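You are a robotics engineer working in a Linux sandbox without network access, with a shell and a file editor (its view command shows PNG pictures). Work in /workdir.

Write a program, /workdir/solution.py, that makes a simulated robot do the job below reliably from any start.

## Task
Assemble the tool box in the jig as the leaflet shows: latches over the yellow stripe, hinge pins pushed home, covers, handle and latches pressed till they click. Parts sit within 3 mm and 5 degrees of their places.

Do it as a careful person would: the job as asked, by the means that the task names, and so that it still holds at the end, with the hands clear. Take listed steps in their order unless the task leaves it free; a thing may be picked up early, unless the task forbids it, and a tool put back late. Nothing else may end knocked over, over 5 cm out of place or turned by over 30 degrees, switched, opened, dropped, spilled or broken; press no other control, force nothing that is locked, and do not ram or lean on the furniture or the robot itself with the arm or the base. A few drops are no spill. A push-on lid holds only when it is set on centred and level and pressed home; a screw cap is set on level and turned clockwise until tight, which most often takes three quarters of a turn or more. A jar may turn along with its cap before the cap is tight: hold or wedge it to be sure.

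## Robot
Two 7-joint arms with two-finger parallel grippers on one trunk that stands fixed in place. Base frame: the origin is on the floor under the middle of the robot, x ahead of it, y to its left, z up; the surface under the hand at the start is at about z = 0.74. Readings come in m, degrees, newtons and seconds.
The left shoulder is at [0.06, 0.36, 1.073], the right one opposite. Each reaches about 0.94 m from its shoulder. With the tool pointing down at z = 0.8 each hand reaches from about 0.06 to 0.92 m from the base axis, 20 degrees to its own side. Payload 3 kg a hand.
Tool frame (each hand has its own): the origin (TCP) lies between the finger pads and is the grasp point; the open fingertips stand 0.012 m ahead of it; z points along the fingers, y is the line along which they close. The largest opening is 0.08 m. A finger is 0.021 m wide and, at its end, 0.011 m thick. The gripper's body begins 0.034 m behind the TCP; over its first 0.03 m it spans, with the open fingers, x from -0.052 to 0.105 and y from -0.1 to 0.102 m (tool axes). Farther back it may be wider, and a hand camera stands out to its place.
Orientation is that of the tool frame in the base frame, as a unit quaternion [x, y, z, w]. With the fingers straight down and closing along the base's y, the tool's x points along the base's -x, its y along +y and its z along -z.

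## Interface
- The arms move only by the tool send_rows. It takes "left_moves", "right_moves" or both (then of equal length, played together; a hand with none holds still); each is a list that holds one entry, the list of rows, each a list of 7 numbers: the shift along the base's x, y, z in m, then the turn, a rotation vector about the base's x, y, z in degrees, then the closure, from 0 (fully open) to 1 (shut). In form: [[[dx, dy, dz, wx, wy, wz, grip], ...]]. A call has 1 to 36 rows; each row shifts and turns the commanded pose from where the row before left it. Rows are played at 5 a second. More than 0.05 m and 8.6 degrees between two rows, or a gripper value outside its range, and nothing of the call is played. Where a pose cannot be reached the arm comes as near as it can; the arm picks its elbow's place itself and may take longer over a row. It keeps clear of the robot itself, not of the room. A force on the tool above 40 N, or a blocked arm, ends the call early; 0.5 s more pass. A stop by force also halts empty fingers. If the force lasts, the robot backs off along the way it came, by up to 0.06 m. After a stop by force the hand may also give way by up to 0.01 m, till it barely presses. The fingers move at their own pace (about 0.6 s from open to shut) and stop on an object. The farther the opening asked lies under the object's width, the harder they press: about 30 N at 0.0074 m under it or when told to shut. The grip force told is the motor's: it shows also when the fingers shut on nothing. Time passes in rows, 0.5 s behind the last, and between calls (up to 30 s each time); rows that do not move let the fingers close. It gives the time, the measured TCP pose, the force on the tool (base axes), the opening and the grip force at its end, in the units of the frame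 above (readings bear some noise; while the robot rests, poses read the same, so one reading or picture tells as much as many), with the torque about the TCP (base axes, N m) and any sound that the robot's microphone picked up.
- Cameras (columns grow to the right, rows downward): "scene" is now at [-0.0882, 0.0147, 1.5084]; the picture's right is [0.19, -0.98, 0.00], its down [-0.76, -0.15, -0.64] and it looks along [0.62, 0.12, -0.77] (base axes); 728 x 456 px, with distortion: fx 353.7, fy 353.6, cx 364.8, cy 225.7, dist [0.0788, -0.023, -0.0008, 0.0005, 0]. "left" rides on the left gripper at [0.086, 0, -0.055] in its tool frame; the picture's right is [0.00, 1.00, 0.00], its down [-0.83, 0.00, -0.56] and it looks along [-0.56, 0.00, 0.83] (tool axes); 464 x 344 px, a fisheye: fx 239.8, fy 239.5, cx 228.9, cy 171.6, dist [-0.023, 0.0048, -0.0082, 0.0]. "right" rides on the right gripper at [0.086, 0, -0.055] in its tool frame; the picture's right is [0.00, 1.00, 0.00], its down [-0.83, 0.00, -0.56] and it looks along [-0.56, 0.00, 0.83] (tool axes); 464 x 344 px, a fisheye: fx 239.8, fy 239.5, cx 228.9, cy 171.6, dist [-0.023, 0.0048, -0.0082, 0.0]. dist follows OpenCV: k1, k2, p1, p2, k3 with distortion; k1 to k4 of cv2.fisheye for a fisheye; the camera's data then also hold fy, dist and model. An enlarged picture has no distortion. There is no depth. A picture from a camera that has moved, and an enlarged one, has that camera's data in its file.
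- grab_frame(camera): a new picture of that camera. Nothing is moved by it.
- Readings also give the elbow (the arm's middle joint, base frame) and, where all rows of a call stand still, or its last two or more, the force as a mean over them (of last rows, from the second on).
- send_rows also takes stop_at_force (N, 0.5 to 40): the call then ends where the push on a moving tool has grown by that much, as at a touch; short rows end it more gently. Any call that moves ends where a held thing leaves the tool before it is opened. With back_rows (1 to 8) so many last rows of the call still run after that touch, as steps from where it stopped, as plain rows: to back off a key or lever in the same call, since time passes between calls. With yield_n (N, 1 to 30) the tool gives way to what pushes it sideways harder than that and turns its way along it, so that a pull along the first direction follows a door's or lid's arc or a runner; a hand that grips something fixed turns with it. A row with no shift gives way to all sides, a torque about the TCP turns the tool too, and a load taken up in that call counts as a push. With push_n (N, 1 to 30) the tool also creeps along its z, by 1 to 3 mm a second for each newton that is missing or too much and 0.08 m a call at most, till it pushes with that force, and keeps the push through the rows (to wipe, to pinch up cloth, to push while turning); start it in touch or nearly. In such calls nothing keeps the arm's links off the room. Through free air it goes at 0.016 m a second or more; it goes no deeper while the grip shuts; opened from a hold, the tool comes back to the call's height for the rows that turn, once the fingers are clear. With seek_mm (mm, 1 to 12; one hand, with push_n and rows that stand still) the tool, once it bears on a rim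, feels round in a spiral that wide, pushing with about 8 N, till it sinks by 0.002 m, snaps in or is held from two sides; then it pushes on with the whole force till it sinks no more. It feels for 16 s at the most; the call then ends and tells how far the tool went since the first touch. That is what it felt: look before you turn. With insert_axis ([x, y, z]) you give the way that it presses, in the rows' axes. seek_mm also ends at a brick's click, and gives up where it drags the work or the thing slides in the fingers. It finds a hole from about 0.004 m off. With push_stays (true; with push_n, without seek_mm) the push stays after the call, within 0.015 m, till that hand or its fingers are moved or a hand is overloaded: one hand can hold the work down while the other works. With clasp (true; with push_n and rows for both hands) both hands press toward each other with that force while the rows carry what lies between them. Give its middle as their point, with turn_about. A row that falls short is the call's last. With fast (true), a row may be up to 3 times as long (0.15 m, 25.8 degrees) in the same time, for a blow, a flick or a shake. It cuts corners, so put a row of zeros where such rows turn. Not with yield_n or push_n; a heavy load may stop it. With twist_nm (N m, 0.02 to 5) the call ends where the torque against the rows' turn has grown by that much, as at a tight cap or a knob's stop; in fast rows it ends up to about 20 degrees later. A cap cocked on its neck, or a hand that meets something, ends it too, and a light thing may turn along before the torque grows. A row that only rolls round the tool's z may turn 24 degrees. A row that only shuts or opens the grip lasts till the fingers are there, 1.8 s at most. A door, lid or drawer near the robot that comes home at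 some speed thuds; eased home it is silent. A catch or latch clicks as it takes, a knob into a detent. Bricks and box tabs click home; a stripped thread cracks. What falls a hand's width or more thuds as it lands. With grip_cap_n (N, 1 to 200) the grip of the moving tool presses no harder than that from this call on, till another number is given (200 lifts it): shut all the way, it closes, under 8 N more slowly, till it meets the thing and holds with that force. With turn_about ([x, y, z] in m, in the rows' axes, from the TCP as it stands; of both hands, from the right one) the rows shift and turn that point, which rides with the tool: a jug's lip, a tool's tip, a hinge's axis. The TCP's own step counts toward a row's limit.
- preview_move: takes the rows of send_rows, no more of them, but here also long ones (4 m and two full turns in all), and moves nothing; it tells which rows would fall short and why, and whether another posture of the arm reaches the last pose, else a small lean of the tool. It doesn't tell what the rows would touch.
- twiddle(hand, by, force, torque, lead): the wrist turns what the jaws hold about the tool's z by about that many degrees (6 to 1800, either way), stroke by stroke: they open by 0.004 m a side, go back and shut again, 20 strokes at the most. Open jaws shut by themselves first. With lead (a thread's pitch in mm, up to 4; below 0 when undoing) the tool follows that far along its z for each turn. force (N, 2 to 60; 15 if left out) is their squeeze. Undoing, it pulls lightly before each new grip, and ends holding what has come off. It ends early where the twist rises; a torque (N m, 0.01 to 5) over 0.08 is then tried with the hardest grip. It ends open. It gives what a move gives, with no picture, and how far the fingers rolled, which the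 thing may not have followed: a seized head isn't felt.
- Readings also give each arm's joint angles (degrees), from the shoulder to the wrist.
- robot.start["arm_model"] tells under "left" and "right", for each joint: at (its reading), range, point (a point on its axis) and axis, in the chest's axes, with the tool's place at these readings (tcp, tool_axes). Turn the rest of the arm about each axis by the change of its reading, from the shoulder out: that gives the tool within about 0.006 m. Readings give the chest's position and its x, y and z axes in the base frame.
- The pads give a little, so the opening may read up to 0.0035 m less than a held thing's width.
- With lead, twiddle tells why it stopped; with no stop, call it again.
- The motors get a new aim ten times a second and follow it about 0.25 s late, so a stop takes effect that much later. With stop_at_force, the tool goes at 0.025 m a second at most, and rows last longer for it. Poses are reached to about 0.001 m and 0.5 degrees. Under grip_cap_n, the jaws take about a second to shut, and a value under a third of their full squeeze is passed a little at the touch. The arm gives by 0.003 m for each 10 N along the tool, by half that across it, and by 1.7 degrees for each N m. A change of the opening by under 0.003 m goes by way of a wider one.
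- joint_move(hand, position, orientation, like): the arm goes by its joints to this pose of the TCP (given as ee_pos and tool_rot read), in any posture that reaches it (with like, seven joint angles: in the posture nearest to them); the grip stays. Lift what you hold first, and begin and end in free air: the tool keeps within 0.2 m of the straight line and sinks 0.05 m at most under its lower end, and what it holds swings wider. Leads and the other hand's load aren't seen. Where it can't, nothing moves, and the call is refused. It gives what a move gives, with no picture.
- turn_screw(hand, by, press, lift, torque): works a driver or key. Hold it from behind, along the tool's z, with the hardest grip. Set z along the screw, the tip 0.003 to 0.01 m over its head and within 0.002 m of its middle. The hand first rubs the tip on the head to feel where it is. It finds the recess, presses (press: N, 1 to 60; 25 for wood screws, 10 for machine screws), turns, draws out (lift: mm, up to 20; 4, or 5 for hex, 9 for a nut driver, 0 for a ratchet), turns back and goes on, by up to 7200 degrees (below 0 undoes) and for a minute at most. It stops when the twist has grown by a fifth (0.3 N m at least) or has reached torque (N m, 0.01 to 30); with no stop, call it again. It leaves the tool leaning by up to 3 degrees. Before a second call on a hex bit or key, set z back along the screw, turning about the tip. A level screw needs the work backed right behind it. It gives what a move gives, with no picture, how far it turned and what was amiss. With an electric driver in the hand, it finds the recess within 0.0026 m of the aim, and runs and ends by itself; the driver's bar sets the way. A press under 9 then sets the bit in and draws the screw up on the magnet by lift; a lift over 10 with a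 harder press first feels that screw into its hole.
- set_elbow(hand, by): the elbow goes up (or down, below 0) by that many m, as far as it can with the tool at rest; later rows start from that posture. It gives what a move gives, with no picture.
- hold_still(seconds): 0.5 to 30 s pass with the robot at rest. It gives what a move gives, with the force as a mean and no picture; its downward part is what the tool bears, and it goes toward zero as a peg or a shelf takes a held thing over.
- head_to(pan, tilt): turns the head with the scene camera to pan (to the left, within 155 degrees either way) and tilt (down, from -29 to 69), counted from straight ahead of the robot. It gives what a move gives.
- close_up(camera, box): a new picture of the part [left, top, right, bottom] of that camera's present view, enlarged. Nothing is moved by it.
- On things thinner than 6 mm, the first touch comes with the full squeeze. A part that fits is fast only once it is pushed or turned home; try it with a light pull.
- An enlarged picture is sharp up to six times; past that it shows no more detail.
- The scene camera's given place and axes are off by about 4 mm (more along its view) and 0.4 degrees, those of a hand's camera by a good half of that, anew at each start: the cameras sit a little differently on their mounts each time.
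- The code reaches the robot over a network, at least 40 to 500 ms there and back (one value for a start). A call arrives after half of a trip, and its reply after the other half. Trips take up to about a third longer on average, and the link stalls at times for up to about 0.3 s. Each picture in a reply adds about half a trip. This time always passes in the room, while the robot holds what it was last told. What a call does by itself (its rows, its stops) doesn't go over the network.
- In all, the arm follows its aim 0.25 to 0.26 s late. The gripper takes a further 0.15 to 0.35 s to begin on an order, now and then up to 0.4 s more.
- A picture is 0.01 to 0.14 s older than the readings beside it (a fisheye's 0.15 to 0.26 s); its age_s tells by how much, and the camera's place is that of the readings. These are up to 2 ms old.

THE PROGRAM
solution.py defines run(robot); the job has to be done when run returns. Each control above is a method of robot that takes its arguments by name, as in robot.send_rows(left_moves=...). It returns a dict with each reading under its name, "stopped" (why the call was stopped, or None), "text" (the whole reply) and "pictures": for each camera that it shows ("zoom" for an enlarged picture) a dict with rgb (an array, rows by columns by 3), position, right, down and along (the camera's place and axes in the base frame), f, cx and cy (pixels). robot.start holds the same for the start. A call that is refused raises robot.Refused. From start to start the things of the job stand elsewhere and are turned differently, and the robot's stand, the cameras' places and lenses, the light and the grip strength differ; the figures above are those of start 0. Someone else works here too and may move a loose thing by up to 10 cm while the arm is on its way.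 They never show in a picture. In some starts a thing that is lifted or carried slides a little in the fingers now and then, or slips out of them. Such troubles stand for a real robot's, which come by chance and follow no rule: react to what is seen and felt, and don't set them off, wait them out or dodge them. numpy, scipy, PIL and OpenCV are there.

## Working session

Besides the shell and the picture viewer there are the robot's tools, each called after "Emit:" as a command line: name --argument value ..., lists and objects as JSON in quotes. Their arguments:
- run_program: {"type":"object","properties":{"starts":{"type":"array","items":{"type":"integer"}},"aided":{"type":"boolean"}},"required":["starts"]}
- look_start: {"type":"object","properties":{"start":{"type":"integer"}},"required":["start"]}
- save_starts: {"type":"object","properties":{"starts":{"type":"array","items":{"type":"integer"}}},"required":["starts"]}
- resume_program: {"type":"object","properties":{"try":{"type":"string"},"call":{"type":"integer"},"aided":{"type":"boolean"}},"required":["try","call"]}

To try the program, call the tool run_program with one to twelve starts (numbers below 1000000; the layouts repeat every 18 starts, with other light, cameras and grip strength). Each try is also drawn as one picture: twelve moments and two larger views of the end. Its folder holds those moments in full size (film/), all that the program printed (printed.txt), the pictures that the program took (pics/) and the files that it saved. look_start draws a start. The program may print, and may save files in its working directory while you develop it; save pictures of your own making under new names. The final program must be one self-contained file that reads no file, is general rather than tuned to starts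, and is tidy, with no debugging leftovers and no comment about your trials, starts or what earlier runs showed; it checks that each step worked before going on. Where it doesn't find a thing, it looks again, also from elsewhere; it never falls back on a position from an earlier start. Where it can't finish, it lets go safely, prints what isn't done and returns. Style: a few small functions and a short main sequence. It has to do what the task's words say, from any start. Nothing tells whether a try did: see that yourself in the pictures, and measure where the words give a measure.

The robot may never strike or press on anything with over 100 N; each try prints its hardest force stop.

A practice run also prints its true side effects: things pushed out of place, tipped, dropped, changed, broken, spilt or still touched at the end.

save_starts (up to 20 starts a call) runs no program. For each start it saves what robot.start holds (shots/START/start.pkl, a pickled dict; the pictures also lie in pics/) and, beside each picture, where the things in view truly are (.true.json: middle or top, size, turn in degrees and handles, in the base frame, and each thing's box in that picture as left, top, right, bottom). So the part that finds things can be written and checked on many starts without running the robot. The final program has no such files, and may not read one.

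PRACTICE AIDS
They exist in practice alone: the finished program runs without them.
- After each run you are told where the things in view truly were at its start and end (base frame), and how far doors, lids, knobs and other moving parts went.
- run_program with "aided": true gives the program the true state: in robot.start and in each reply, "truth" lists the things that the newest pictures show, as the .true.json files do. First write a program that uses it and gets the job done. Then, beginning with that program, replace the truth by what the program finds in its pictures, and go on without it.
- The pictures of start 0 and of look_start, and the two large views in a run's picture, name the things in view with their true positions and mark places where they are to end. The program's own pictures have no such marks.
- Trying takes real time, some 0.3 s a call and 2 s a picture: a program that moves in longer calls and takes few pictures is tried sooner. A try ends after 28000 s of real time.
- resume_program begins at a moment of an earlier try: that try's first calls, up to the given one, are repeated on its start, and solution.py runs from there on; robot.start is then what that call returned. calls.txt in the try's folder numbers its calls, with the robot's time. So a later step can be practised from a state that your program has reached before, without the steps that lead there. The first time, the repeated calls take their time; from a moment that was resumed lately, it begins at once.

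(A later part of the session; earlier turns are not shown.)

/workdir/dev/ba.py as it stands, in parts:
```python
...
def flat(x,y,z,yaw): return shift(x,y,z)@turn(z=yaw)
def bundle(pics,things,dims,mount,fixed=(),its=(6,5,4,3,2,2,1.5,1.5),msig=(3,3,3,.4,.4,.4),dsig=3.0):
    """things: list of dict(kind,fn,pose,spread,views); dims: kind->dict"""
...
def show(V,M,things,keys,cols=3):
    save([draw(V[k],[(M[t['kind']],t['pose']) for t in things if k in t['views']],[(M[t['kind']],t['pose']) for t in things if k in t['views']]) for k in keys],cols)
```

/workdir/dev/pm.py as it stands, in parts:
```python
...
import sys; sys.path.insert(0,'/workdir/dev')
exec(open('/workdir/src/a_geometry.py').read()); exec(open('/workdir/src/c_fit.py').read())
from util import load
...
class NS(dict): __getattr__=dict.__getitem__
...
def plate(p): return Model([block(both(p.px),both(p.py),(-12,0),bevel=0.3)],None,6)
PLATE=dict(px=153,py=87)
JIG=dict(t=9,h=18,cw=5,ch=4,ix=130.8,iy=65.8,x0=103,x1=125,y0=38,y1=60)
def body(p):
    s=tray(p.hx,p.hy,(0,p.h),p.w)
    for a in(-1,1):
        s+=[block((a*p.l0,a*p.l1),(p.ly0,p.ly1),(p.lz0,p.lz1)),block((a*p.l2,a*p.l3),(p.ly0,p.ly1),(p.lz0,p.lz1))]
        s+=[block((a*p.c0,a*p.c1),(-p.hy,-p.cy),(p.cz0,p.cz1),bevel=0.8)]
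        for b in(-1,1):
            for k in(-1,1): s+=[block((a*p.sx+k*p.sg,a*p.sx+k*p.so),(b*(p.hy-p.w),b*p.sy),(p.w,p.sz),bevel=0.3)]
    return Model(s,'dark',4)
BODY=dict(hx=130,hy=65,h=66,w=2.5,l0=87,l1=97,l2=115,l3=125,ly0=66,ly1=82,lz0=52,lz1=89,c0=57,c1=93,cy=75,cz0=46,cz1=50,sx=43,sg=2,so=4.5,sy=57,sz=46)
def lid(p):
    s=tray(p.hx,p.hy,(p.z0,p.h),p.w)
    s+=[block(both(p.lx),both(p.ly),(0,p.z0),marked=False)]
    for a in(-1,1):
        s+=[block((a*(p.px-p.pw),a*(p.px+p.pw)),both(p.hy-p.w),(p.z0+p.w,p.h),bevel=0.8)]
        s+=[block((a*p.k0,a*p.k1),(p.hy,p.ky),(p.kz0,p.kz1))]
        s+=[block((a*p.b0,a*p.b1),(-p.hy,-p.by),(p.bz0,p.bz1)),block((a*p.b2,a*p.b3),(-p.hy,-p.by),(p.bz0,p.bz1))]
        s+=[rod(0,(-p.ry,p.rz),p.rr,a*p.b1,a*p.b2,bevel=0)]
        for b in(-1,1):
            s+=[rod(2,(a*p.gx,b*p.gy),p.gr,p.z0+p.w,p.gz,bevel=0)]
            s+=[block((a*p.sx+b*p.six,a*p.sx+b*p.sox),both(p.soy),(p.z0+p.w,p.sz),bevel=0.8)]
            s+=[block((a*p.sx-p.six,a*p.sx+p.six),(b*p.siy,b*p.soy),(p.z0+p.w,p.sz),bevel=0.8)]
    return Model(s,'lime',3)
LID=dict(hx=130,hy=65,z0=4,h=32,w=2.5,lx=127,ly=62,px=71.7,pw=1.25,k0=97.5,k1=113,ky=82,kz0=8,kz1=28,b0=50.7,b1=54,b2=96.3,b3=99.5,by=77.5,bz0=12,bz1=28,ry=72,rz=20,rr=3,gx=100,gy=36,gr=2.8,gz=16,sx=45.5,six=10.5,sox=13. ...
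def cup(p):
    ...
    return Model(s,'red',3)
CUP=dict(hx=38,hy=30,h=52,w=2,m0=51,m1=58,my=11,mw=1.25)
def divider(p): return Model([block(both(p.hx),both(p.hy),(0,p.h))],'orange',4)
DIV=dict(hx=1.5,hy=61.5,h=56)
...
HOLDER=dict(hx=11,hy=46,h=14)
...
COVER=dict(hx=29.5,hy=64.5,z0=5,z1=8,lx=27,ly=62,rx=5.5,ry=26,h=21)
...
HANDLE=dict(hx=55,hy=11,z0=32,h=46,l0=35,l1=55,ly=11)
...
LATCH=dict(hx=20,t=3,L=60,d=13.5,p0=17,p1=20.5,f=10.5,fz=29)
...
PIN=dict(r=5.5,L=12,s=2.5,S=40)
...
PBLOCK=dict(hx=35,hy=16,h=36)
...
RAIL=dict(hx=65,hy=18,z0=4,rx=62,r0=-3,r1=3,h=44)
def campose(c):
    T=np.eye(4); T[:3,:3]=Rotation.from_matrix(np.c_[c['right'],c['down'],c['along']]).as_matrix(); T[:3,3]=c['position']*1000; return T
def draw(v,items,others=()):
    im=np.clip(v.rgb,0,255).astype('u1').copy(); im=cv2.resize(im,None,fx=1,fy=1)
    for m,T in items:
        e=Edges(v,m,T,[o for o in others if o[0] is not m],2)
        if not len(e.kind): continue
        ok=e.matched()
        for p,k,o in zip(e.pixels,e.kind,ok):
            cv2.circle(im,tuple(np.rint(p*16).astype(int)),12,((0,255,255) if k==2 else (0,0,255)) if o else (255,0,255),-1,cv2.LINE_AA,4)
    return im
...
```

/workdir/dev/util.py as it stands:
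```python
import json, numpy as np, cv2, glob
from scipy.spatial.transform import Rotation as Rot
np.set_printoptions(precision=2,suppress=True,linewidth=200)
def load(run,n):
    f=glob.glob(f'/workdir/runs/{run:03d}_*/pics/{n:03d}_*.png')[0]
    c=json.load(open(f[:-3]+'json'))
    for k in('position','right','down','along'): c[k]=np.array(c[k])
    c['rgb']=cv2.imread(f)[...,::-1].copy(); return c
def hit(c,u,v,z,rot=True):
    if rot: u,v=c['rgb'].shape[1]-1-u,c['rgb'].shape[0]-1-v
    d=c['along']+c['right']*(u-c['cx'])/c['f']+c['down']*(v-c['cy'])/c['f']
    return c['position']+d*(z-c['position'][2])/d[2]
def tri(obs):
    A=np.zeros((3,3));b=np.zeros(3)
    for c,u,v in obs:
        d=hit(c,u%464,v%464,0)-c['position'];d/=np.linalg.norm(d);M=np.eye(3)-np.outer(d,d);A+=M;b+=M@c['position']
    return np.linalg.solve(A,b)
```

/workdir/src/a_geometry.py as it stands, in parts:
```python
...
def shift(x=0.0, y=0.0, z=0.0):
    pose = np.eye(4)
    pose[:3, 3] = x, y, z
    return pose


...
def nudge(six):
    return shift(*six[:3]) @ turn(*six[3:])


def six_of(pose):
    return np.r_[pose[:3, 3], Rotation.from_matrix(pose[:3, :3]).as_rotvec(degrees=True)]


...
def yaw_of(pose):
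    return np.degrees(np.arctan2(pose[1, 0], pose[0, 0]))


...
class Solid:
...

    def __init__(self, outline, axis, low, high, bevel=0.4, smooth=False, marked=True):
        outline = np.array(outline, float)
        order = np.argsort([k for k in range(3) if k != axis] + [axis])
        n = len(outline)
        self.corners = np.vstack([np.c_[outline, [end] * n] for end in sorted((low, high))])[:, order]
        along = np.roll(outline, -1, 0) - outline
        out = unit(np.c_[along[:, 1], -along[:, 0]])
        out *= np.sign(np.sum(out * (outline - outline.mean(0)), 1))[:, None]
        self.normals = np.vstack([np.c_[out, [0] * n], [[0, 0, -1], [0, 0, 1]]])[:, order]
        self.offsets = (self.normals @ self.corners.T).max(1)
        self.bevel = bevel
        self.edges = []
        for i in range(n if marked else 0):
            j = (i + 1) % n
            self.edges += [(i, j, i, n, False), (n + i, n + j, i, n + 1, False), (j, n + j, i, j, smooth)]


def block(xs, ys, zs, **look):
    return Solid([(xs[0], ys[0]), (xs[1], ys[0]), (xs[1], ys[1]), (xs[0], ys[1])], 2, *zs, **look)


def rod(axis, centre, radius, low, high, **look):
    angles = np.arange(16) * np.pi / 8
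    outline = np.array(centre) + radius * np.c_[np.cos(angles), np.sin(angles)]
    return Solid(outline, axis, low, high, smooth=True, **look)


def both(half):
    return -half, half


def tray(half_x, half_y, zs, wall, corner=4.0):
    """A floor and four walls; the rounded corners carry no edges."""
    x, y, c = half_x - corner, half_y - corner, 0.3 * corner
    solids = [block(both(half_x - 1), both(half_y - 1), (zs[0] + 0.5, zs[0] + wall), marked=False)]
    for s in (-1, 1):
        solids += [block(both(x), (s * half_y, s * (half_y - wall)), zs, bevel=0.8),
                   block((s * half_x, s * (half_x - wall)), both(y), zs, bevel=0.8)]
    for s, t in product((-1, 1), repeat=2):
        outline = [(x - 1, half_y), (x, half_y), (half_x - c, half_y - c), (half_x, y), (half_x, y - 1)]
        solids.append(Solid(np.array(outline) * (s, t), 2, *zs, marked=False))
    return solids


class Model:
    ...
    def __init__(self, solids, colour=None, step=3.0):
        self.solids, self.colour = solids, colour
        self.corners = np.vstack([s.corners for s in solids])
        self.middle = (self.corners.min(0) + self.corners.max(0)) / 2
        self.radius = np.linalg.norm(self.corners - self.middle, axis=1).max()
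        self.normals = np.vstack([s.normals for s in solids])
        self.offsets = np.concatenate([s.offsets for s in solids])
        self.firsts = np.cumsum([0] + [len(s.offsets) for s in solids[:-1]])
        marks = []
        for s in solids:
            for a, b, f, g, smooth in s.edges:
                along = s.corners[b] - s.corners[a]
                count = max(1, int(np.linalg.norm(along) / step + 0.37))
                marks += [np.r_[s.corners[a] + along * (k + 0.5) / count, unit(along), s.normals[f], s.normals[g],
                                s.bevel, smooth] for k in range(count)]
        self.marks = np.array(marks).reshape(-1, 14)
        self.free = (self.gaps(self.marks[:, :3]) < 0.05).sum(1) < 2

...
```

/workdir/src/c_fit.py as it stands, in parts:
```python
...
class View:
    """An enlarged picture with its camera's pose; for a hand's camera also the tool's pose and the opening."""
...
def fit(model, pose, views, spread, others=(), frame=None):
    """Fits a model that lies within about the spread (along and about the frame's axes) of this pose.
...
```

View /workdir/pics/m.png

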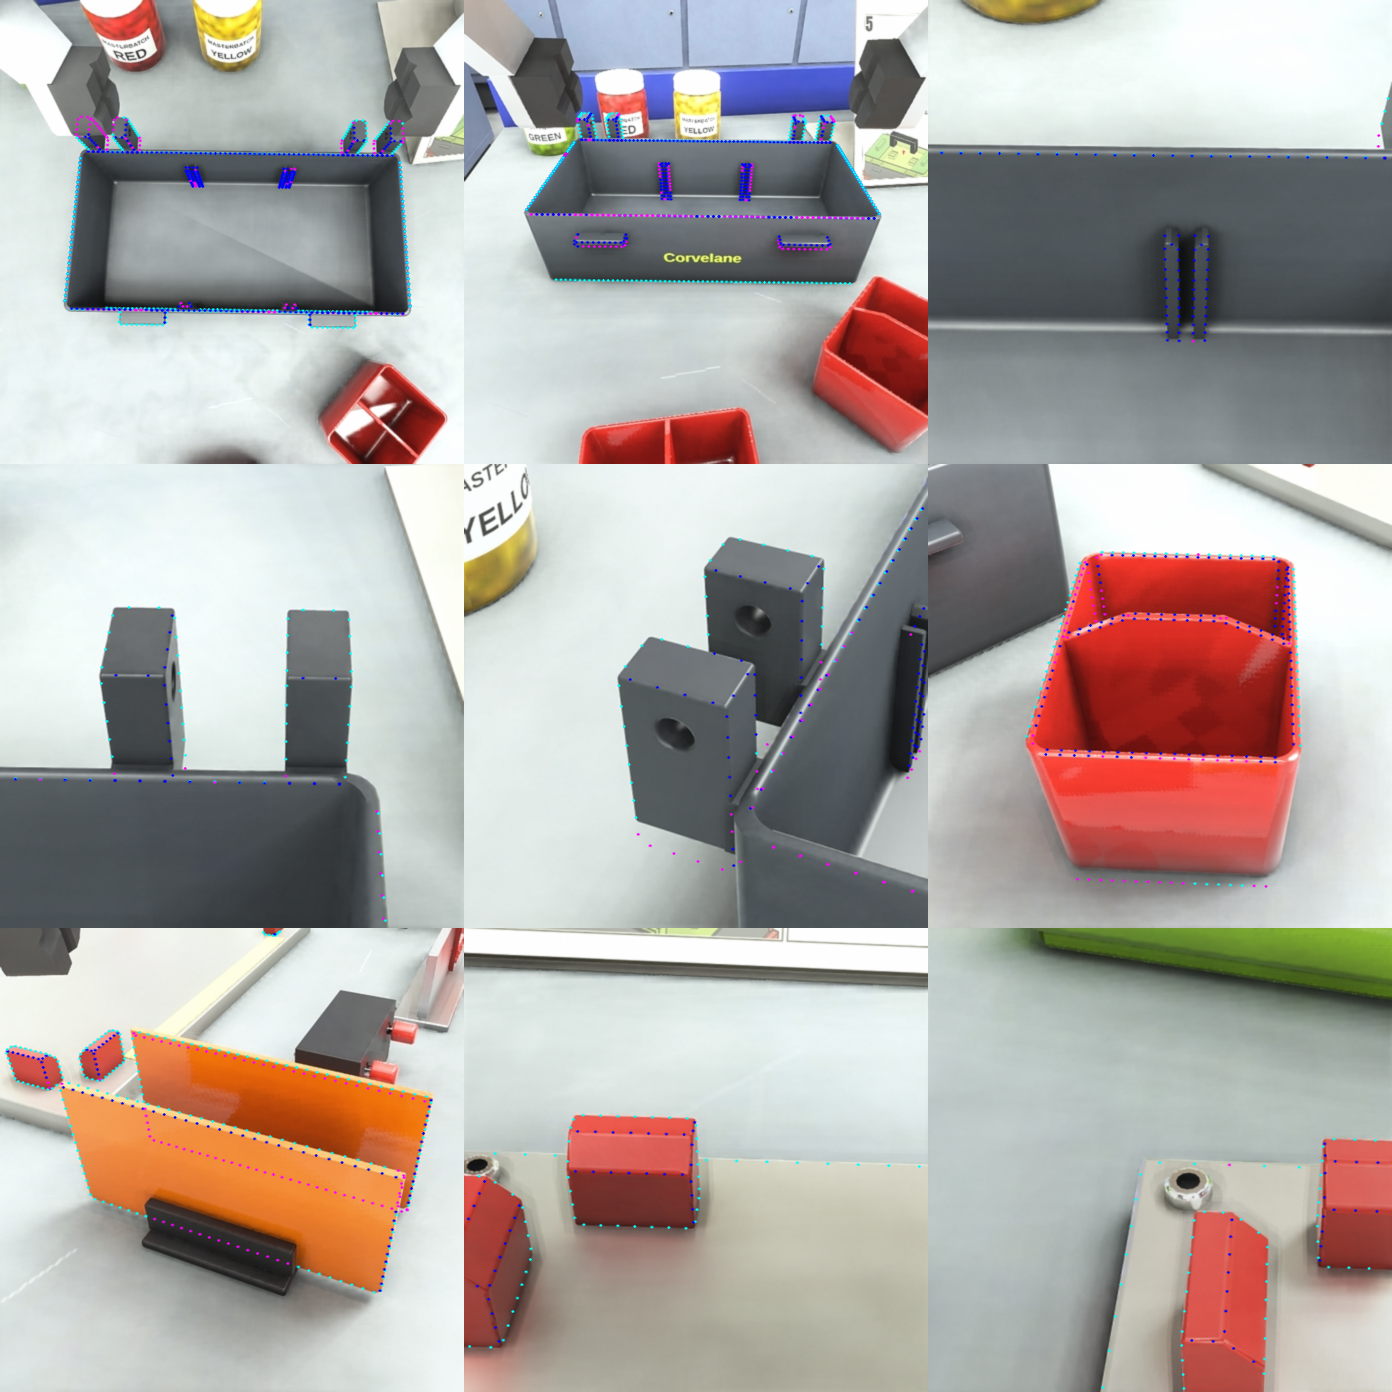

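```bash
cd /workdir
python3 - <<'EOF'
s=open('src/a_geometry.py').read()
s=s.replace("bevel=0.4, smooth=False, marked=True):","bevel=0.4, foot=None, smooth=False, marked=True):")
s=s.replace("        self.bevel = bevel\n","")
s=s.replace("self.edges += [(i, j, i, n, False), (n + i, n + j, i, n + 1, False), (j, n + j, i, j, smooth)]","self.edges += [(i, j, i, n, foot or bevel, False), (n + i, n + j, i, n + 1, bevel, False),\n                           (j, n + j, i, j, 0 if smooth else bevel, smooth)]")
s=s.replace("for a, b, f, g, smooth in s.edges","for a, b, f, g, bevel, smooth in s.edges").replace("s.bevel, smooth]","bevel, smooth]")
s=s.replace("def tray(half_x, half_y, zs, wall, corner=4.0):","def tray(half_x, half_y, zs, wall, corner=4.0, rim=1.0, foot=3.0):").replace("zs, bevel=0.8)","zs, bevel=rim, foot=foot)")
s=s.replace("both(half_x - 1), both(half_y - 1), (zs[0] + 0.5, zs[0] + wall)","both(half_x - wall), both(half_y - wall), (zs[0], zs[0] + wall)")
s=s.replace("2, *zs, marked=False))","2, zs[0] + foot, zs[1] - rim, marked=False))")
open('src/a_geometry.py','w').write(s)
s=open('dev/pm.py').read()
s=s.replace("tray(p.hx,p.hy,(0,p.h),p.w)","tray(p.hx,p.hy,(0,p.h),p.w,rim=p.rim,foot=p.foot)").replace("tray(p.hx,p.hy,(p.z0,p.h),p.w)","tray(p.hx,p.hy,(p.z0,p.h),p.w,rim=p.rim,foot=p.foot)")
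s=s.replace("BODY=dict(hx=130,hy=65,h=66,","BODY=dict(rim=1.2,foot=3,oy=74,oz=80,orr=3.5,hx=130,hy=65,h=67,").replace("ly0=66,ly1=82,lz0=52","ly0=65.5,ly1=82.5,lz0=58").replace("cy=75,cz0=46,cz1=50","cy=74.5,cz0=48,cz1=52")
s=s.replace("LID=dict(","LID=dict(rim=1.2,foot=1,oy=74,oz=17,orr=3.5,").replace("CUP=dict(","CUP=dict(rim=1,foot=3,").replace("h=52,w=2,","h=51,w=2,")
s=s.replace("        s+=[block((a*p.c0","        s+=[rod(0,(p.oy,p.oz),p.orr,a*(p.l0-.1),a*(p.l1+.1),bevel=0),rod(0,(p.oy,p.oz),p.orr,a*(p.l2-.1),a*(p.l3+.1),bevel=0)]\n        s+=[block((a*p.c0")
s=s.replace("        s+=[block((a*p.b0","        s+=[rod(0,(p.oy,p.oz),p.orr,a*(p.k0-.1),a*(p.k1+.1),bevel=0)]\n        s+=[block((a*p.b0")
s=s.replace("t=9,h=18,cw=5,ch=4","t=10,h=18,cw=5,ch=5").replace("y0=38,y1=60","y0=36,y1=58").replace("px=153,py=87","px=154.5,py=87.5")
s=s.replace("T[:3,3]=c['position']*1000;","T[:3,3]=c['position']*1000-c.get('off',0);")
s=s.replace("[o for o in others if o[0] is not m]","[o for o in others if o[1] is not T]")
open('dev/pm.py','w').write(s)
EOF
cat > /tmp/a.py <<'EOF'
import sys; sys.path.insert(0,'/workdir/dev')
from ba import *
pics={k:dict(load(5,k),off=np.array([1.75,-1.4,-1.25])) for k in (6,11,16,22,27,33,38,43,49,55,60,65,71,77,83,88,93,98,104)}
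F=(1,1,.02,0,0,1)
pinp=lambda y: shift(411,y,765.3)
things=[dict(kind='jig',fn=jig,pose=flat(615,100,752,-90),spread=F,views=[83,88,93,98,104,55,60]),
dict(kind='plate',fn=plate,pose=flat(615,100,752,-90),spread=F,views=[83,88,93,98,104]),
 dict(kind='body',fn=body,pose=flat(748.9,480.8,740,-99.28),spread=F,views=[6,11,16,22,27,33]),
 dict(kind='cup',fn=cup,pose=flat(583.9,391.9,740,-51),spread=F,views=[38,43]),
 dict(kind='div',fn=divider,pose=flat(438,287,744,-90),spread=F,views=[55,60]),
 dict(kind='div',fn=divider,pose=flat(438,243,744,-90),spread=F,views=[55,60]),
 dict(kind='pin',fn=pin,pose=pinp(182),spread=(2,2,1,0,2,0),views=[65,71,77]),
 dict(kind='pin',fn=pin,pose=pinp(138),spread=(2,2,1,0,2,0),views=[65,71,77]),
 dict(kind='pblock',fn=pblock,pose=flat(430,160,740,-90),spread=F,views=[65,71,77])]
dims=dict(jig=dict(JIG),plate=dict(PLATE),body=dict(BODY),cup=dict(CUP),div=dict(DIV),pblock=dict(PBLOCK),pin=dict(PIN))
mount=np.array([2.0,-0.93,-0.56,0,-0.06,-0.19])
mount,V,M=bundle(pics,things,dims,mount,msig=(2,2,2,.3,.3,.3),dsig=1.5,fixed=[('body','hy'),('body','w'),('cup','w')],its=(8,5,3,2,2,1.5))
for t in things[6:8]: print(six_of(t['pose']))
show(V,M,things,[16,22,27,43,65,71],3)
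EOF
cat > /tmp/b.py <<'EOF'
import sys; sys.path.insert(0,'/workdir/dev')
from ba import *
pics={k:dict(load(4,k),off=np.array([-0.1,-0.25,0])) for k in (6,12,18,24,30,36,42,47,53,59,65,71,77,82,88,94,100,106,112)}
F=(3,3,.02,0,0,1)
hang=flat(398.5,-21,807,-90); 
things=[dict(kind='lid',fn=lid,pose=flat(652.8,-253.5,740,-103),spread=F,views=[77,82,88,94,100,106,112]),
 dict(kind='cover',fn=cover,pose=flat(431,-232,740,-92),spread=F,views=[53,59,65]),
 dict(kind='cover',fn=cover,pose=flat(460,-396,740,94),spread=F,views=[65,71]),
 dict(kind='holder',fn=holder,pose=flat(454,-324,740,-85),spread=F,views=[53,65,71]),
 dict(kind='holder',fn=holder,pose=flat(467,-165,740,-86),spread=F,views=[36,42,47,53]),
 dict(kind='handle',fn=handle,pose=flat(414,-106,740,1),spread=F,views=[36,42,47,65]),
 dict(kind='latch',fn=latch,pose=hang,spread=(3,3,2,2,1,1),views=[18,24,30,6]),
 dict(kind='rail',fn=rail,pose=flat(405,15,740,-90),spread=F,views=[18,24,30])]
dims=dict(lid=dict(LID),cover=dict(COVER),holder=dict(HOLDER),handle=dict(HANDLE),latch=dict(LATCH),rail=dict(RAIL))
mount=np.zeros(6)
for t in things:
  for k in t['views']:
    T,q=fit(t['fn'](NS(dims[t['kind']])),t['pose'],[View(pics[k],campose(pics[k])@nudge(mount))],np.array([3,3,0,0,0,.5])); v=campose(pics[k]); print(t['kind'],k,T[:3,3]-t['pose'][:3,3],round(yaw_of(T),1),round(q,2),'right',v[:2,0],'along',v[:3,2])
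EOF
(time python3 /tmp/a.py) > /tmp/a.out 2>&1 & (time python3 /tmp/b.py) > /tmp/b.out 2>&1; wait; cat /tmp/a.out /tmp/b.out
```

```text
mount [ 1.82 -1.17 -0.16  0.02 -0.05 -0.2 ] [0.08 0.11 0.14 0.02 0.02 0.02]
jig [615.01  99.96 752.01] -90.0 [(83, 1.0), (88, 0.99), (93, 0.99), (98, 1.0), (104, 1.0), (55, 0.9), (60, 1.0)]
plate [615.01 100.06 752.  ] -89.92 [(83, 1.0), (88, 0.96), (93, 0.96), (98, 1.0), (104, 1.0)]
body [748.5 480.8 740. ] -99.24 [(6, 0.65), (11, 0.92), (16, 1.0), (22, 0.97), (27, 0.94), (33, 0.83)]
cup [583.75 391.84 740.  ] -51.03 [(38, 0.92), (43, 0.86)]
div [437.98 287.08 744.  ] -89.95 [(55, 0.69), (60, 0.77), (55, 0.86), (60, 0.96)]
div [438.01 242.73 744.  ] -89.98 [(55, 0.69), (60, 0.77), (55, 0.86), (60, 0.96)]
pin [411.03 182.09 765.83] 0.0 [(65, 0.92), (71, 0.9), (77, 1.0), (65, 0.92), (71, 0.89), (77, 0.96)]
pin [411.07 138.07 765.85] -0.0 [(65, 0.92), (71, 0.9), (77, 1.0), (65, 0.92), (71, 0.89), (77, 0.96)]
pblock [429.76 160.08 740.  ] -89.99 [(65, 0.52), (71, 1.0), (77, 1.0)]
jig t=9.98 h=18.18 cw=4.87 ch=5.09 ix=130.83 iy=65.86 x0=103.15 x1=124.80 y0=36.22 y1=57.81
plate px=154.28 py=87.49
body rim=3.83 foot=4.89 oy=74.28 oz=80.82 orr=3.01 hx=130.35 hy=65.00 h=69.50 w=2.50 l0=87.17 l1=96.98 l2=115.15 l3=124.92 ly0=65.97 ly1=82.70 lz0=58.66 lz1=88.85 c0=56.91 c1=93.38 cy=74.30 cz0=50.10? cz1=53.19? sx=42.97 sg=1.77 so=2.01 sy=57.34 sz=45.04?
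cup rim=1.21 foot=8.48 hx=38.24 hy=30.14 h=50.62 w=2.00 m0=50.70? m1=58.40 my=11.62? mw=1.26
div hx=1.60 hy=60.86 h=53.77
pblock hx=34.89 hy=15.84 h=37.08
pin r=5.50 L=12.06 s=2.14 S=39.37?
[411.03 182.09 765.83   0.    -0.93   0.  ]
[411.07 138.07 765.85   0.    -0.88  -0.  ]

real	0m37.894s
user	0m35.788s
sys	0m1.406s
lid 77 [-0.66 -1.31  0.  ] -103.2 0.82 right [0.23 0.97] along [ 0.03 -0.01 -1.  ]
lid 82 [-0.96 -1.73  0.  ] -103.3 0.61 right [0.23 0.97] along [ 0.03 -0.01 -1.  ]
lid 88 [-1.14 -2.01 -0.  ] -103.2 0.25 right [0.23 0.97] along [ 0.8  -0.19 -0.58]
lid 94 [ 1.92 -3.08  0.  ] -103.1 0.51 right [-0.86  0.5 ] along [ 0.41  0.71 -0.57]
lid 100 [-0.33 -1.69 -0.  ] -101.8 0.56 right [-0.97  0.23] along [ 0.19  0.8  -0.57]
lid 106 [ 2.09 -0.19  0.  ] -103.2 0.7 right [-0.77  0.64] along [ 0.37  0.44 -0.82]
lid 112 [ 3.15 -2.56  0.  ] -103.0 0.0 right [-0.17  0.98] along [ 0.57  0.1  -0.82]
cover 53 [ 0.17 -2.22 -0.  ] -91.3 0.89 right [0. 1.] along [ 0.09 -0.   -1.  ]
cover 59 [ 2.27 -1.82 -0.  ] -91.5 0.64 right [0. 1.] along [ 0.91 -0.   -0.42]
cover 65 [ 2.43 -1.09 -0.  ] -92.1 0.61 right [-1.  0.] along [ 0.    0.91 -0.42]
cover 65 [ 2.53 -1.17 -0.  ] 94.1 0.71 right [-1.  0.] along [ 0.    0.91 -0.42]
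cover 71 [ 0.2  -1.95 -0.  ] 93.7 0.76 right [0. 1.] along [ 0.09  0.   -1.  ]
holder 53 [ 0.23 -2.9  -0.  ] -85.2 0.82 right [0. 1.] along [ 0.09 -0.   -1.  ]
holder 65 [ 2.3 -1.8 -0. ] -84.9 0.59 right [-1.  0.] along [ 0.    0.91 -0.42]
holder 71 [ 0.05 -2.44 -0.  ] -85.1 0.89 right [0. 1.] along [ 0.09  0.   -1.  ]
holder 36 [ 2.86 -0.5  -0.  ] -86.1 0.91 right [-1.  0.] along [ 0.    0.82 -0.57]
holder 42 [-0.25 -2.32  0.  ] -86.3 0.91 right [0. 1.] along [ 0.09  0.   -1.  ]
holder 47 [ 1.21 -2.38 -0.  ] -86.3 0.93 right [-0.5   0.87] along [ 0.61  0.35 -0.71]
holder 53 [ 0.49 -1.82 -0.  ] -86.2 0.84 right [0. 1.] along [ 0.09 -0.   -1.  ]
handle 36 [4.24 3.5  0.  ] 0.3 0.43 right [-1.  0.] along [ 0.    0.82 -0.57]
handle 42 [-0.04 -2.03  0.  ] -1.5 0.63 right [0. 1.] along [ 0.09  0.   -1.  ]
handle 47 [ 2.2  0.  -0. ] -0.0 0.42 right [-0.5   0.87] along [ 0.61  0.35 -0.71]
handle 65 [ 3.41  2.12 -0.  ] 0.8 0.64 right [-1.  0.] along [ 0.    0.91 -0.42]
latch 18 [ 1.55 -1.09 -0.  ] -90.3 0.76 right [-1. -0.] along [ 0.    0.86 -0.51]
latch 24 [ 1.54 -0.87 -0.  ] -89.8 0.84 right [-0.87  0.5 ] along [ 0.35  0.61 -0.71]
latch 30 [1.48 0.97 0.  ] -90.5 0.59 right [-0.71 -0.7 ] along [-0.45  0.46 -0.77]
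latch 6 [-0.64 -1.65 -0.  ] -90.0 0.77 right [0. 1.] along [ 0.77  0.   -0.64]
rail 18 [ 1.64  3.24 -0.  ] -90.0 0.57 right [-1. -0.] along [ 0.    0.86 -0.51]
rail 24 [2.85 0.28 0.  ] -89.7 0.72 right [-0.87  0.5 ] along [ 0.35  0.61 -0.71]
rail 30 [ 1.5  1.6 -0. ] -90.2 0.77 right [-0.71 -0.7 ] along [-0.45  0.46 -0.77]

real	0m10.177s
user	0m9.060s
sys	0m0.440s
```

View /workdir/pics/m.png

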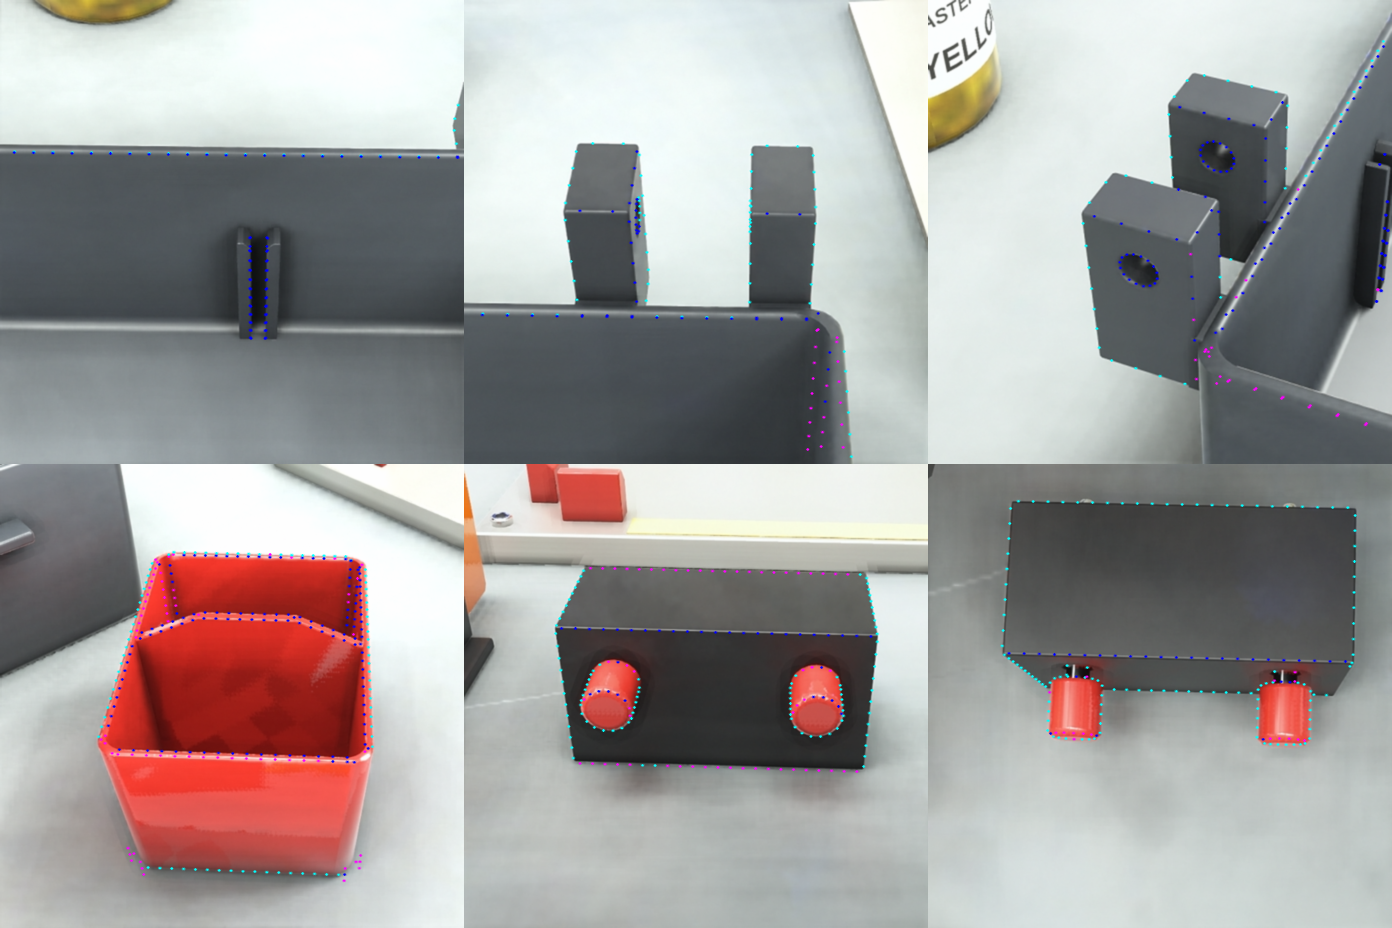

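```bash
cd /workdir; python3 - <<'EOF'
s=open('/tmp/b.py').read()
s=s[:s.index('mount=np.zeros(6)')]+'''mount=np.array([2.1,0.3,0,0,0,0])
for t in things:
    vs=[View(pics[k],campose(pics[k])@nudge(mount)) for k in t['views']]
    t['pose'],q=fit(t['fn'](NS(dims[t['kind']])),t['pose'],vs,np.array([1.5,1.5,0,0,0,.5]))
mount,V,M=bundle(pics,things,dims,mount,msig=(2,2,2,.3,.3,.3),dsig=1.5,fixed=[('lid','w'),('lid','rim'),('lid','lx'),('lid','ly')],its=(12,8,5,3,3,2,2,1.5))
print(six_of(inv(flat(400,-21,807,-90))@things[6]['pose']))
show(V,M,things,[18,24,36,59,82,88,94,100,112],3)
'''
open('/tmp/b.py','w').write(s)
EOF
time python3 /tmp/b.py
```

```text
mount [ 2.18 -0.2   1.09 -0.15  0.05  0.14] [0.09 0.1  0.11 0.02 0.02 0.03]
lid [ 653.62 -252.93  740.  ] -103.35 [(77, 0.85), (82, 0.72), (88, 0.86), (94, 0.8), (100, 0.56), (106, 0.87), (112, -1.0)]
cover [ 431.71 -231.72  740.  ] -91.58 [(53, 0.86), (59, 0.7), (65, 0.75), (65, 0.96)]
cover [ 460.48 -395.49  740.  ] 93.92 [(65, 0.75), (65, 0.96), (71, 0.88)]
holder [ 454.31 -324.14  739.99] -85.27 [(53, 0.87), (65, 0.7), (71, 0.99), (53, 0.79)]
holder [ 467.3  -164.86  740.  ] -86.39 [(53, 0.87), (36, 1.0), (42, 0.97), (47, 1.0), (53, 0.79)]
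handle [ 415.23 -105.78  740.  ] -1.93 [(36, 0.83), (42, 0.79), (47, 0.9), (65, 0.7)]
latch [397.56 -21.02 806.27] -90.11 [(18, 0.86), (24, 0.98), (30, 0.85), (6, 0.86)]
rail [405.05  15.17 740.  ] -89.98 [(18, 0.82), (24, 0.73), (30, 0.68)]
lid rim=1.20 foot=9.41? oy=74.01 oz=16.22? orr=3.17 hx=130.07 hy=64.83 z0=-0.44? h=31.62 w=2.50 lx=127.00 ly=62.00 px=72.34 pw=1.63 k0=99.48 k1=113.77 ky=82.13 kz0=7.42 kz1=24.53 b0=51.10 b1=54.49 b2=95.91 b3=99.93 by=77.49 bz0=13.45 bz1=26.70 ry=72.84 rz=22.28 rr=2.91 gx=100.78 gy=36.29 gr=2.60 gz=16.08 sx=45.27 six=10.45 sox=12.95 siy=11.52 soy=14.24 sz=19.28
cover hx=29.49 hy=64.15 z0=6.35 z1=7.46 lx=24.91 ly=59.83 rx=5.85 ry=25.53 h=20.47
holder hx=10.93 hy=45.77 h=13.71
handle hx=54.45 hy=10.61 z0=34.64 h=48.83 l0=35.23 l1=54.72 ly=11.09
latch hx=19.88 t=3.92 L=59.22 d=13.54 p0=16.92 p1=21.60 f=10.21? fz=29.70
rail hx=64.63 hy=16.82 z0=5.72 rx=62.51 r0=-2.60 r1=2.48 h=44.94
[ 0.02 -2.44 -0.73  0.55  0.44 -0.11]
real	1m32.390s
user	1m31.898s
sys	0m0.436s
```

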